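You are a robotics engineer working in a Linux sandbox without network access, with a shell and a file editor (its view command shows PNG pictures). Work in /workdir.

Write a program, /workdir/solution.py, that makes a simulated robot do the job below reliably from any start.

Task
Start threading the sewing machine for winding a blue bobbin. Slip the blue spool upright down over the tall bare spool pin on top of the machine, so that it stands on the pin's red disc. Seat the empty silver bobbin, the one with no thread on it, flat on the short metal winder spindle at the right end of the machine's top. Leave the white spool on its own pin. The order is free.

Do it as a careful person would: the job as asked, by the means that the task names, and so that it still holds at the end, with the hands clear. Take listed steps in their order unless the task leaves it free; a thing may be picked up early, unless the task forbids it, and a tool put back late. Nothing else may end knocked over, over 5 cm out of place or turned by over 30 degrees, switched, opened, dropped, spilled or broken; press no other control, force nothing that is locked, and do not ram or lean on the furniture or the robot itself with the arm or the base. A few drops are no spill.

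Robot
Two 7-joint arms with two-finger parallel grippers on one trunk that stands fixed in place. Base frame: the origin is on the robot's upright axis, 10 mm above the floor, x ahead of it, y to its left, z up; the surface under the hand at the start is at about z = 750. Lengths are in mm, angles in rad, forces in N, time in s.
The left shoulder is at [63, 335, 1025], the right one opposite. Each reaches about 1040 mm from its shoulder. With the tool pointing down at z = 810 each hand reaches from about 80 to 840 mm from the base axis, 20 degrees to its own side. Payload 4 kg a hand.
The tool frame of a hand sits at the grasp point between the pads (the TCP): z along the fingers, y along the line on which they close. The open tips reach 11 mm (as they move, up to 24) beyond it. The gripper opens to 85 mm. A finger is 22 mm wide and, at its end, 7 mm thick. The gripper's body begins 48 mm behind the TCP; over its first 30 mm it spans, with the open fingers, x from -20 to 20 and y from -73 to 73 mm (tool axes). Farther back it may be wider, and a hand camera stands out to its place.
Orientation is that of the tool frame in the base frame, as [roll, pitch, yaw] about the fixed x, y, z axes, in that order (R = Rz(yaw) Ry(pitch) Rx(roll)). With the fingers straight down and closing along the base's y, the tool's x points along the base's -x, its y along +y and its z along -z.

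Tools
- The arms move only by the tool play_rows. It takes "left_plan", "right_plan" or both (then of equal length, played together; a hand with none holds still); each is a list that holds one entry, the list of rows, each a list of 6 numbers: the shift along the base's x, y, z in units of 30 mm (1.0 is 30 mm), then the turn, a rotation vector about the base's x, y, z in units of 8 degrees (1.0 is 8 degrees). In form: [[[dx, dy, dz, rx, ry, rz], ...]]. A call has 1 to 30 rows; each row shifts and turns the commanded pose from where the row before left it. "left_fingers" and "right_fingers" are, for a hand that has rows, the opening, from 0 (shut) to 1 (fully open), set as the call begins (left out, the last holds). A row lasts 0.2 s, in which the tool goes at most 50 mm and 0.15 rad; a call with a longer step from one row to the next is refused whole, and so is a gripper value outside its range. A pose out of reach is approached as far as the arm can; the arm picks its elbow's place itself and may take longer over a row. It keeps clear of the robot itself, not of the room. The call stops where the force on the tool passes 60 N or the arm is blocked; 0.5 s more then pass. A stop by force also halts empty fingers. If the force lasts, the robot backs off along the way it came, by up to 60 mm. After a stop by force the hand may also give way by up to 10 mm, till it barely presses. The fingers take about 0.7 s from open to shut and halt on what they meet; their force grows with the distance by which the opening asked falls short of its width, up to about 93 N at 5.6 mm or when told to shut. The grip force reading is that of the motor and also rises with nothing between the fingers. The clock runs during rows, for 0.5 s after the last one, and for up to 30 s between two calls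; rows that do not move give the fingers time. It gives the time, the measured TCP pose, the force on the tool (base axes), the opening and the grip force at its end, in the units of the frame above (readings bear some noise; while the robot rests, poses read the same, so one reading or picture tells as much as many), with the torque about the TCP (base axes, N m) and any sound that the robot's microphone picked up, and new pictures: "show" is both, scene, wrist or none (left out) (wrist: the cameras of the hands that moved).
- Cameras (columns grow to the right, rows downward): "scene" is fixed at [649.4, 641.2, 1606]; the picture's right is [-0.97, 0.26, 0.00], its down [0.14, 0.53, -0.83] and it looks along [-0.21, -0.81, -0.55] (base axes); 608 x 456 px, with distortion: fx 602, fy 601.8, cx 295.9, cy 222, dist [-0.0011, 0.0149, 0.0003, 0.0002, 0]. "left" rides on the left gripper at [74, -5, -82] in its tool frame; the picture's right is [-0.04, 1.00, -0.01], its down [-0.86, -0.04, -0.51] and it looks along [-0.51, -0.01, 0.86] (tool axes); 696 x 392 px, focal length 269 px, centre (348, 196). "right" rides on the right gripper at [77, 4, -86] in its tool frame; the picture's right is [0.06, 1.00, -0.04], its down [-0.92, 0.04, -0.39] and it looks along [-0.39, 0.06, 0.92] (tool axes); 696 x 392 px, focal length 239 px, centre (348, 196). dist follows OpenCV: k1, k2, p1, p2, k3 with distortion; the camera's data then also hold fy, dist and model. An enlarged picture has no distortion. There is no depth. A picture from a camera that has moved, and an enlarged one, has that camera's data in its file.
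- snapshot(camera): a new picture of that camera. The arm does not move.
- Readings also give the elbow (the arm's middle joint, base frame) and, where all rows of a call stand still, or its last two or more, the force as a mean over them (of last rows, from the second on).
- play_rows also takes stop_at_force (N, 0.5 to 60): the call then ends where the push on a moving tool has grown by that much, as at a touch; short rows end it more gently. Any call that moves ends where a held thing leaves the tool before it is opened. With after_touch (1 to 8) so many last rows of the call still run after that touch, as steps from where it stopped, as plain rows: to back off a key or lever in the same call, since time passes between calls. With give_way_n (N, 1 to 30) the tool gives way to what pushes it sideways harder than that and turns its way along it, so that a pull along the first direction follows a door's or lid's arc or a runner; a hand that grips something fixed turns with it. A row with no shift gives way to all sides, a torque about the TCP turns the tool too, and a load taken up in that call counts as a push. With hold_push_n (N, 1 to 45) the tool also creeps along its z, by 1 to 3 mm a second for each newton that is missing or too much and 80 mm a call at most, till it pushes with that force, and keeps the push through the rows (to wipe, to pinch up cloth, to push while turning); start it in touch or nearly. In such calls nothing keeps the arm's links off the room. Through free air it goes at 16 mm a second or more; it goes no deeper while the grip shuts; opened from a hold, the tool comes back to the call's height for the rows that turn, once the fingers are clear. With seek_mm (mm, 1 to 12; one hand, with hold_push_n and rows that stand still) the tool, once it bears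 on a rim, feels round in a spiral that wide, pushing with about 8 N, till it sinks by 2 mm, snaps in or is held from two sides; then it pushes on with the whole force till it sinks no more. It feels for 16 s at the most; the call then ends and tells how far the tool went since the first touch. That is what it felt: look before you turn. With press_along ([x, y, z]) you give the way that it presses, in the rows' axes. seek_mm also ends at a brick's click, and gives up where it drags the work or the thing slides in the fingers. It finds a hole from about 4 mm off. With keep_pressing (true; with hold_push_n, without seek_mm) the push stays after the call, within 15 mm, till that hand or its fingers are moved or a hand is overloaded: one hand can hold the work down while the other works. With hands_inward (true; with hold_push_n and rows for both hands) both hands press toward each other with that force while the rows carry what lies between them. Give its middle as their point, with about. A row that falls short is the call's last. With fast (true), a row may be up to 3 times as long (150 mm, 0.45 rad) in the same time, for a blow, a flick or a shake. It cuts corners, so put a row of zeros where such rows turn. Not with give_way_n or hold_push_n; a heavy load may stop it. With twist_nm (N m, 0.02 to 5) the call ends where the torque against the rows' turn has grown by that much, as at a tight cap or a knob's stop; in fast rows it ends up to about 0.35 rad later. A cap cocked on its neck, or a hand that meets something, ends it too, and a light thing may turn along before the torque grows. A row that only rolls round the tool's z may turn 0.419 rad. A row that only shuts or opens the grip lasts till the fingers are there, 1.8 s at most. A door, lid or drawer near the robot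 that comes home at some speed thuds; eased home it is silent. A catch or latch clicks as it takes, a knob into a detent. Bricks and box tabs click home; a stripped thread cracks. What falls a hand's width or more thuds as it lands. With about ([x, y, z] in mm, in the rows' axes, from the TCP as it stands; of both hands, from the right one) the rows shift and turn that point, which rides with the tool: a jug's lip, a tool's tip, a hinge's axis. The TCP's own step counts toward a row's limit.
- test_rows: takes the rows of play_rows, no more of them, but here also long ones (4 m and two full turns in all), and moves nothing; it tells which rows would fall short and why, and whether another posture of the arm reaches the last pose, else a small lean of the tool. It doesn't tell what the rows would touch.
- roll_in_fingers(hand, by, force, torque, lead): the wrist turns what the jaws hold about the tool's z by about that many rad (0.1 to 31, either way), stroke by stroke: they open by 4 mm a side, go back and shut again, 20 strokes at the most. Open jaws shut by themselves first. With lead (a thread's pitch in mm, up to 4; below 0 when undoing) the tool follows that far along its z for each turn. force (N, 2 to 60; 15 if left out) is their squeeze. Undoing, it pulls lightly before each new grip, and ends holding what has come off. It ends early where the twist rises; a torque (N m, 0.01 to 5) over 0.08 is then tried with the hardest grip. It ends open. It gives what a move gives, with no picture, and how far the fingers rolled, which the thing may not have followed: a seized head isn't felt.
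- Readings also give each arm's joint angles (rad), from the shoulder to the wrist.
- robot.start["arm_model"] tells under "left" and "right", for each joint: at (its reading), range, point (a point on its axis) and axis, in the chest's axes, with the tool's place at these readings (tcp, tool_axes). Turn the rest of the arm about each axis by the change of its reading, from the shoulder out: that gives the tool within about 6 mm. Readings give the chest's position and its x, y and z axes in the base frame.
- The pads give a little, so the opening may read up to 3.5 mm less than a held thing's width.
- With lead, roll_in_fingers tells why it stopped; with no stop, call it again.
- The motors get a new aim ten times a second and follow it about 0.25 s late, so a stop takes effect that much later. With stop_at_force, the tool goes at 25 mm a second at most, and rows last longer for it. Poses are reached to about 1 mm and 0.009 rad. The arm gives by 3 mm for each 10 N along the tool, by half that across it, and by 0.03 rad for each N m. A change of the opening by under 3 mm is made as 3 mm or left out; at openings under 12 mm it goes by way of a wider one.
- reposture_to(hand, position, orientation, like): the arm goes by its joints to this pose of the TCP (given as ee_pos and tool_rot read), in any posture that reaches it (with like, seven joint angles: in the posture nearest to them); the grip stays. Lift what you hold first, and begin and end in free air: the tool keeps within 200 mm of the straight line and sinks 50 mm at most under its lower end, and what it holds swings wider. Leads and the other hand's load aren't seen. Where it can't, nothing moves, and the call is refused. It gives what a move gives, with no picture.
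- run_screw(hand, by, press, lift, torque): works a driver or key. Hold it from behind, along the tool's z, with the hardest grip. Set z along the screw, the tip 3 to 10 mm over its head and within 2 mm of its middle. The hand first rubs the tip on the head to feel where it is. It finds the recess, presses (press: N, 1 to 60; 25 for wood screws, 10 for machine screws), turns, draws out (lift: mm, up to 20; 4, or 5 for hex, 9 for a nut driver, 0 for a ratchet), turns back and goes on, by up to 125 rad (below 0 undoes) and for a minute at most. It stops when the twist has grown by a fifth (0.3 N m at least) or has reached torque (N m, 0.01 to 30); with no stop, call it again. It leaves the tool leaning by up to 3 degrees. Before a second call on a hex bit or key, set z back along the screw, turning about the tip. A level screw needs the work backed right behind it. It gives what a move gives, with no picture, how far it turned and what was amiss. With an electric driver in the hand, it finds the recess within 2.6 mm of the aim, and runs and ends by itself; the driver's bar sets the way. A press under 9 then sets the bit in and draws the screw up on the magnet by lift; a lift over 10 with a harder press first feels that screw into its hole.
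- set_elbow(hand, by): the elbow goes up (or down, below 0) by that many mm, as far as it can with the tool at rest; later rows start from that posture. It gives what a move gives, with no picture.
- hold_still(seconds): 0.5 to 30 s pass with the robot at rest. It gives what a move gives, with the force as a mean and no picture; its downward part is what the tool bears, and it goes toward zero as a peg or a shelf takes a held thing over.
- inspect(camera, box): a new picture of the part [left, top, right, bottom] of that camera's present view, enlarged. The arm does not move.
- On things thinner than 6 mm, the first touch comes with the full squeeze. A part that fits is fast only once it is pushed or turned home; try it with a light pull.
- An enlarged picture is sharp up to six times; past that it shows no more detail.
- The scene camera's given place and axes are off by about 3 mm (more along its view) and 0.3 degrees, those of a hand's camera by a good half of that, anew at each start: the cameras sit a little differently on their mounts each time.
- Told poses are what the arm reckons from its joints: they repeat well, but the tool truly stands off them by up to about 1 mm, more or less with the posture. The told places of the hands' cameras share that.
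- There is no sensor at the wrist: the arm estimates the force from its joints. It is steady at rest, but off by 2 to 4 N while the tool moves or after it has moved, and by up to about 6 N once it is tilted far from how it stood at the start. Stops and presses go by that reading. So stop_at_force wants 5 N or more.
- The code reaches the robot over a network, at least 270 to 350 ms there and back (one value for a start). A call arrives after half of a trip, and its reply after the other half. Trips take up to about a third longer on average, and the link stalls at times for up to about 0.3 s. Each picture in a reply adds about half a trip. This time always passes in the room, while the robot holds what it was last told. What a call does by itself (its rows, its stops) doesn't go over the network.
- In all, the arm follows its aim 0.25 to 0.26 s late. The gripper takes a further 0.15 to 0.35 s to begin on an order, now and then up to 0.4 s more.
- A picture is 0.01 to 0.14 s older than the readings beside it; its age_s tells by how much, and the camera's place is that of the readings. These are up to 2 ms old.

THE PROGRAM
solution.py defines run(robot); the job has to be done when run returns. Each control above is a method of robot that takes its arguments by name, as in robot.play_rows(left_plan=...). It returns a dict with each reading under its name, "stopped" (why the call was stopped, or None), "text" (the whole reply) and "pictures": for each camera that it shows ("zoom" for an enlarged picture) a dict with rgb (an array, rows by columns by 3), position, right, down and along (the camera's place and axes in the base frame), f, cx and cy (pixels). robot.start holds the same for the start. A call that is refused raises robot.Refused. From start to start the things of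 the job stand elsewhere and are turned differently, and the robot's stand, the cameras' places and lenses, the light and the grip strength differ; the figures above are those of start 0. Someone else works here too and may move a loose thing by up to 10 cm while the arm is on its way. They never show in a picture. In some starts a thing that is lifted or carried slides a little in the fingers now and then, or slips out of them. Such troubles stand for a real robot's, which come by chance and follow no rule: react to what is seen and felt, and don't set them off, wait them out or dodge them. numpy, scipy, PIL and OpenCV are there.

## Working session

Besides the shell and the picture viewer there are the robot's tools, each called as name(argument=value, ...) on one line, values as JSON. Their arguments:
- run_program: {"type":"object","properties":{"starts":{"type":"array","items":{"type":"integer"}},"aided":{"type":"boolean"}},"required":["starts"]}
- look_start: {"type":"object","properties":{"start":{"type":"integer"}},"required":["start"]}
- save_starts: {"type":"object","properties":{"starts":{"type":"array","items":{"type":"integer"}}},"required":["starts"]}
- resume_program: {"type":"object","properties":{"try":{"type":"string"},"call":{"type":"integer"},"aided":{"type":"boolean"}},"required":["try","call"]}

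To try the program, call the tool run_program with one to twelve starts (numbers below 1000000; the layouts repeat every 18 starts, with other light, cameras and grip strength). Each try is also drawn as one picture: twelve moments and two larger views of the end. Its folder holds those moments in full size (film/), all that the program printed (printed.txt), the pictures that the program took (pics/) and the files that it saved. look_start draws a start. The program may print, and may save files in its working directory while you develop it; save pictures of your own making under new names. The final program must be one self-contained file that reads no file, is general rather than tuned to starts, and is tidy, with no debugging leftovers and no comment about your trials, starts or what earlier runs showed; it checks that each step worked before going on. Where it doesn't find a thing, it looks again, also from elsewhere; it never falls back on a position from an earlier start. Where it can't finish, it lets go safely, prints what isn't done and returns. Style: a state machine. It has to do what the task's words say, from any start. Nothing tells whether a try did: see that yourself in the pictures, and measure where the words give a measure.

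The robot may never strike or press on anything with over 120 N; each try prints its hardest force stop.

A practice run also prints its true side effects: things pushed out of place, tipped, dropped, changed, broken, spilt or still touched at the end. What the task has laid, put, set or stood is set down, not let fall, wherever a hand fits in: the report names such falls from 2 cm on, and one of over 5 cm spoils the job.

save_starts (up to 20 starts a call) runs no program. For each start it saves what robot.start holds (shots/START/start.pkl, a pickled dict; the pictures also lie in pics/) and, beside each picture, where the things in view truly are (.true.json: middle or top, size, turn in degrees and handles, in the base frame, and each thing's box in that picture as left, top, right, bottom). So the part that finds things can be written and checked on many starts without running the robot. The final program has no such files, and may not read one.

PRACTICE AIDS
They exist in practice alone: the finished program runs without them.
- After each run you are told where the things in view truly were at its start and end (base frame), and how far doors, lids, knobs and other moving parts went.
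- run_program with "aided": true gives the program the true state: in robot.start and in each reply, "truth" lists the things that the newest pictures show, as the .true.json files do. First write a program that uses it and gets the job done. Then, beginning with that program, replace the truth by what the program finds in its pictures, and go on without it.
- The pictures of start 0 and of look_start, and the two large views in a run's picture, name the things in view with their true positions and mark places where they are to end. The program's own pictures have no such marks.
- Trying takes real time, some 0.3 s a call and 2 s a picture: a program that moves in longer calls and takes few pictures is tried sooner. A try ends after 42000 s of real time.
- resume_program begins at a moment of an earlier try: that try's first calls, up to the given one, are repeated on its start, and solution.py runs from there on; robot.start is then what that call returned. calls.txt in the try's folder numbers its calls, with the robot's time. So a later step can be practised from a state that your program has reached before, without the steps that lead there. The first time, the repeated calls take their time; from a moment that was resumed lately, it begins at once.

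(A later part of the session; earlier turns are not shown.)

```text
truly, at the start (base frame, mm): thread spool middle [482.0, -21.0, 781.0], turned -84.0 degrees; right spool pin top [726.0, 90.0, 1048.0], turned -84.0 degrees; empty bobbin middle [437.0, -72.0, 762.0], turned -127.0 degrees; bobbin winder top [699.0, 20.0, 1051.0], turned -84.0 degrees; thread tension dial middle [646.0, 216.0, 1020.0], turned to -0.0 degrees (shut -90.0, open 90.0); take-up lever middle [664.0, 272.0, 1042.0], slid to 0.0 (shut -1.0, open 51.0); speed slider middle [654.0, 153.0, 992.0], slid to 20.0 (shut 0.0, open 40.0); bobbin winder switch middle [696.0, 48.0, 1055.0], slid to 0.0 (shut 0.0, open 10.0); thread spool middle [721.0, 135.0, 1072.0], turned -84.0 degrees; bobbin winder spindle middle [699.0, 20.0, 1052.0], turned to 0.0 degrees (shut 0.0, open 360.0); stitch pattern dial middle [640.0, 33.0, 942.0], turned to -60.0 degrees (shut -60.0, open 60.0)
truly, at the end (base frame, mm): thread spool middle [725.0, 89.0, 1072.0], turned -133.0 degrees; right spool pin top [726.0, 90.0, 1048.0], turned -84.0 degrees; empty bobbin middle [699.0, 21.0, 1056.0], turned -175.0 degrees; bobbin winder top [699.0, 20.0, 1051.0], turned -84.0 degrees; bobbin winder spindle middle [699.0, 20.0, 1052.0], turned to 0.2 degrees (shut 0.0, open 360.0); bobbin winder switch middle [696.0, 48.0, 1055.0], slid to 0.0 (shut 0.0, open 10.0); handwheel middle [718.0, -29.0, 992.0], turned to 0.0 degrees (shut 0.0, open 360.0); stitch pattern dial middle [640.0, 33.0, 942.0], turned to -60.0 degrees (shut -60.0, open 60.0); thread spool middle [721.0, 135.0, 1072.0], turned -84.0 degrees; stitch length dial middle [640.0, 33.0, 878.0], turned to -50.0 degrees (shut -100.0, open 100.0);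 speed slider middle [654.0, 153.0, 992.0], slid to 20.0 (shut 0.0, open 40.0); sewing machine power switch middle [687.0, -24.0, 842.0], slid to 10.0 (shut 0.0, open 10.0); thread tension dial middle [646.0, 216.0, 1020.0], turned to -0.0 degrees (shut -90.0, open 90.0); sewing machine middle [699.0, 162.0, 930.0], turned -84.0 degrees; take-up lever middle [664.0, 272.0, 1042.0], slid to 0.0 (shut -1.0, open 51.0)
truly, parts that move: thread tension dial turns from -90 (shut) to 90 (open) degrees: -0 at the start, -0 to -0 on the way, -0 at the end; take-up lever slides from -1 (shut) to 51 (open) mm: 0 at the start, 0 to 0 on the way, 0 at the end; speed slider slides from 0 (shut) to 40 (open) mm: 20 at the start, 20 to 20 on the way, 20 at the end; bobbin winder switch slides from 0 (shut) to 10 (open) mm: 0 at the start, 0 to 0 on the way, 0 at the end; bobbin winder spindle turns from 0 (shut) to 360 (open) degrees: 0 at the start, 0 to 0.2 on the way, 0.2 at the end; stitch pattern dial turns from -60 (shut) to 60 (open) degrees: -60 at the start, -60 to -60 on the way, -60 at the end; handwheel turns from 0 (shut) to 360 (open) degrees: 0 at the start, 0 to 0 on the way, 0 at the end; stitch length dial turns from -100 (shut) to 100 (open) degrees: -50 at the start, -50 to -50 on the way, -50 at the end
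The blue spool is seated.
The empty bobbin is seated.

start 42: the program ran to its end; ended at 207 s after 131 calls; force stops 0; side effects: none; picture: runs/021_start42/film.png
truly, at the start (base frame, mm): thread spool middle [412.0, -78.0, 789.0], turned -91.0 degrees; right spool pin top [667.0, 4.0, 1056.0], turned -91.0 degrees; empty bobbin middle [305.0, -97.0, 771.0], turned -157.0 degrees; bobbin winder top [632.0, -62.0, 1059.0], turned -91.0 degrees; take-up lever middle [626.0, 192.0, 1050.0], slid to 0.0 (shut -1.0, open 51.0); thread tension dial middle [602.0, 138.0, 1028.0], turned to -0.0 degrees (shut -90.0, open 90.0); acrylic extension table middle [580.0, 228.0, 807.0], turned -91.0 degrees; speed slider middle [603.0, 75.0, 1000.0], slid to 20.0 (shut 0.0, open 40.0); bobbin door middle [602.0, 199.0, 826.0], turned to -0.0 degrees (shut 0.0, open 95.0); bobbin winder spindle middle [632.0, -62.0, 1060.0], turned to 0.0 degrees (shut 0.0, open 360.0); feed dog middle [638.0, 200.0, 848.0], slid to 0.0 (shut -3.0, open 3.0); thread spool middle [667.0, 50.0, 1080.0], turned -91.0 degrees; presser foot lifter middle [709.0, 175.0, 949.0], turned to 1.0 degrees (shut 0.0, open 50.0); bobbin winder switch middle [633.0, -34.0, 1063.0], slid to 0.0 (shut 0.0, open 10.0); handwheel middle [646.0, -113.0, 1000.0], turned to 0.0 degrees (shut 0.0, open 360.0); tweezers middle [476.0, 565.0, 768.0], turned -73.0 degrees
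truly, at the end (base frame, mm): thread spool middle [668.0, 4.0, 1080.0], turned -132.0 degrees; right spool pin top [667.0, 4.0, 1056.0], turned -91.0 degrees; empty bobbin middle [633.0, -62.0, 1065.0], turned 179.0 degrees; bobbin winder top [632.0, -62.0, 1059.0], turned -91.0 degrees; bobbin winder spindle middle [632.0, -62.0, 1060.0], turned to -4.8 degrees (shut 0.0, open 360.0); bobbin winder switch middle [633.0, -34.0, 1063.0], slid to 0.0 (shut 0.0, open 10.0); handwheel middle [646.0, -113.0, 1000.0], turned to 0.0 degrees (shut 0.0, open 360.0); stitch pattern dial middle [575.0, -42.0, 950.0], turned to -60.0 degrees (shut -60.0, open 60.0); thread spool middle [667.0, 50.0, 1080.0], turned -91.0 degrees; stitch length dial middle [575.0, -42.0, 886.0], turned to -50.0 degrees (shut -100.0, open 100.0); speed slider middle [603.0, 75.0, 1000.0], slid to 20.0 (shut 0.0, open 40.0); sewing machine power switch middle [615.0, -105.0, 850.0], slid to 10.0 (shut 0.0, open 10.0); thread tension dial middle [602.0, 138.0, 1028.0], turned to -0.0 degrees (shut -90.0, open 90.0); sewing machine middle [649.0, 79.0, 938.0], turned -91.0 degrees; acrylic extension table middle [580.0, 228.0, 807.0], turned -91.0 degrees; tweezers middle [476.0, 565.0, 768.0], turned -73.0 degrees
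truly, parts that move: take-up lever slides from -1 (shut) to 51 (open) mm: 0 at the start, 0 to 0 on the way, 0 at the end; thread tension dial turns from -90 (shut) to 90 (open) degrees: -0 at the start, -0 to -0 on the way, -0 at the end; speed slider slides from 0 (shut) to 40 (open) mm: 20 at the start, 20 to 20 on the way, 20 at the end; bobbin door turns from 0 (shut) to 95 (open) degrees: -0 at the start, -0 to -0 on the way, -0 at the end; bobbin winder spindle turns from 0 (shut) to 360 (open) degrees: 0 at the start, -4.8 to 0 on the way, -4.8 at the end; feed dog slides from -3 (shut) to 3 (open) mm: 0 at the start, 0 to 0 on the way, 0 at the end; presser foot lifter turns from 0 (shut) to 50 (open) degrees: 1 at the start, 1 to 1.1 on the way, 1.1 at the end; bobbin winder switch slides from 0 (shut) to 10 (open) mm: 0 at the start, 0 to 0 on the way, 0 at the end
The blue spool is seated.
The empty bobbin is seated.
```

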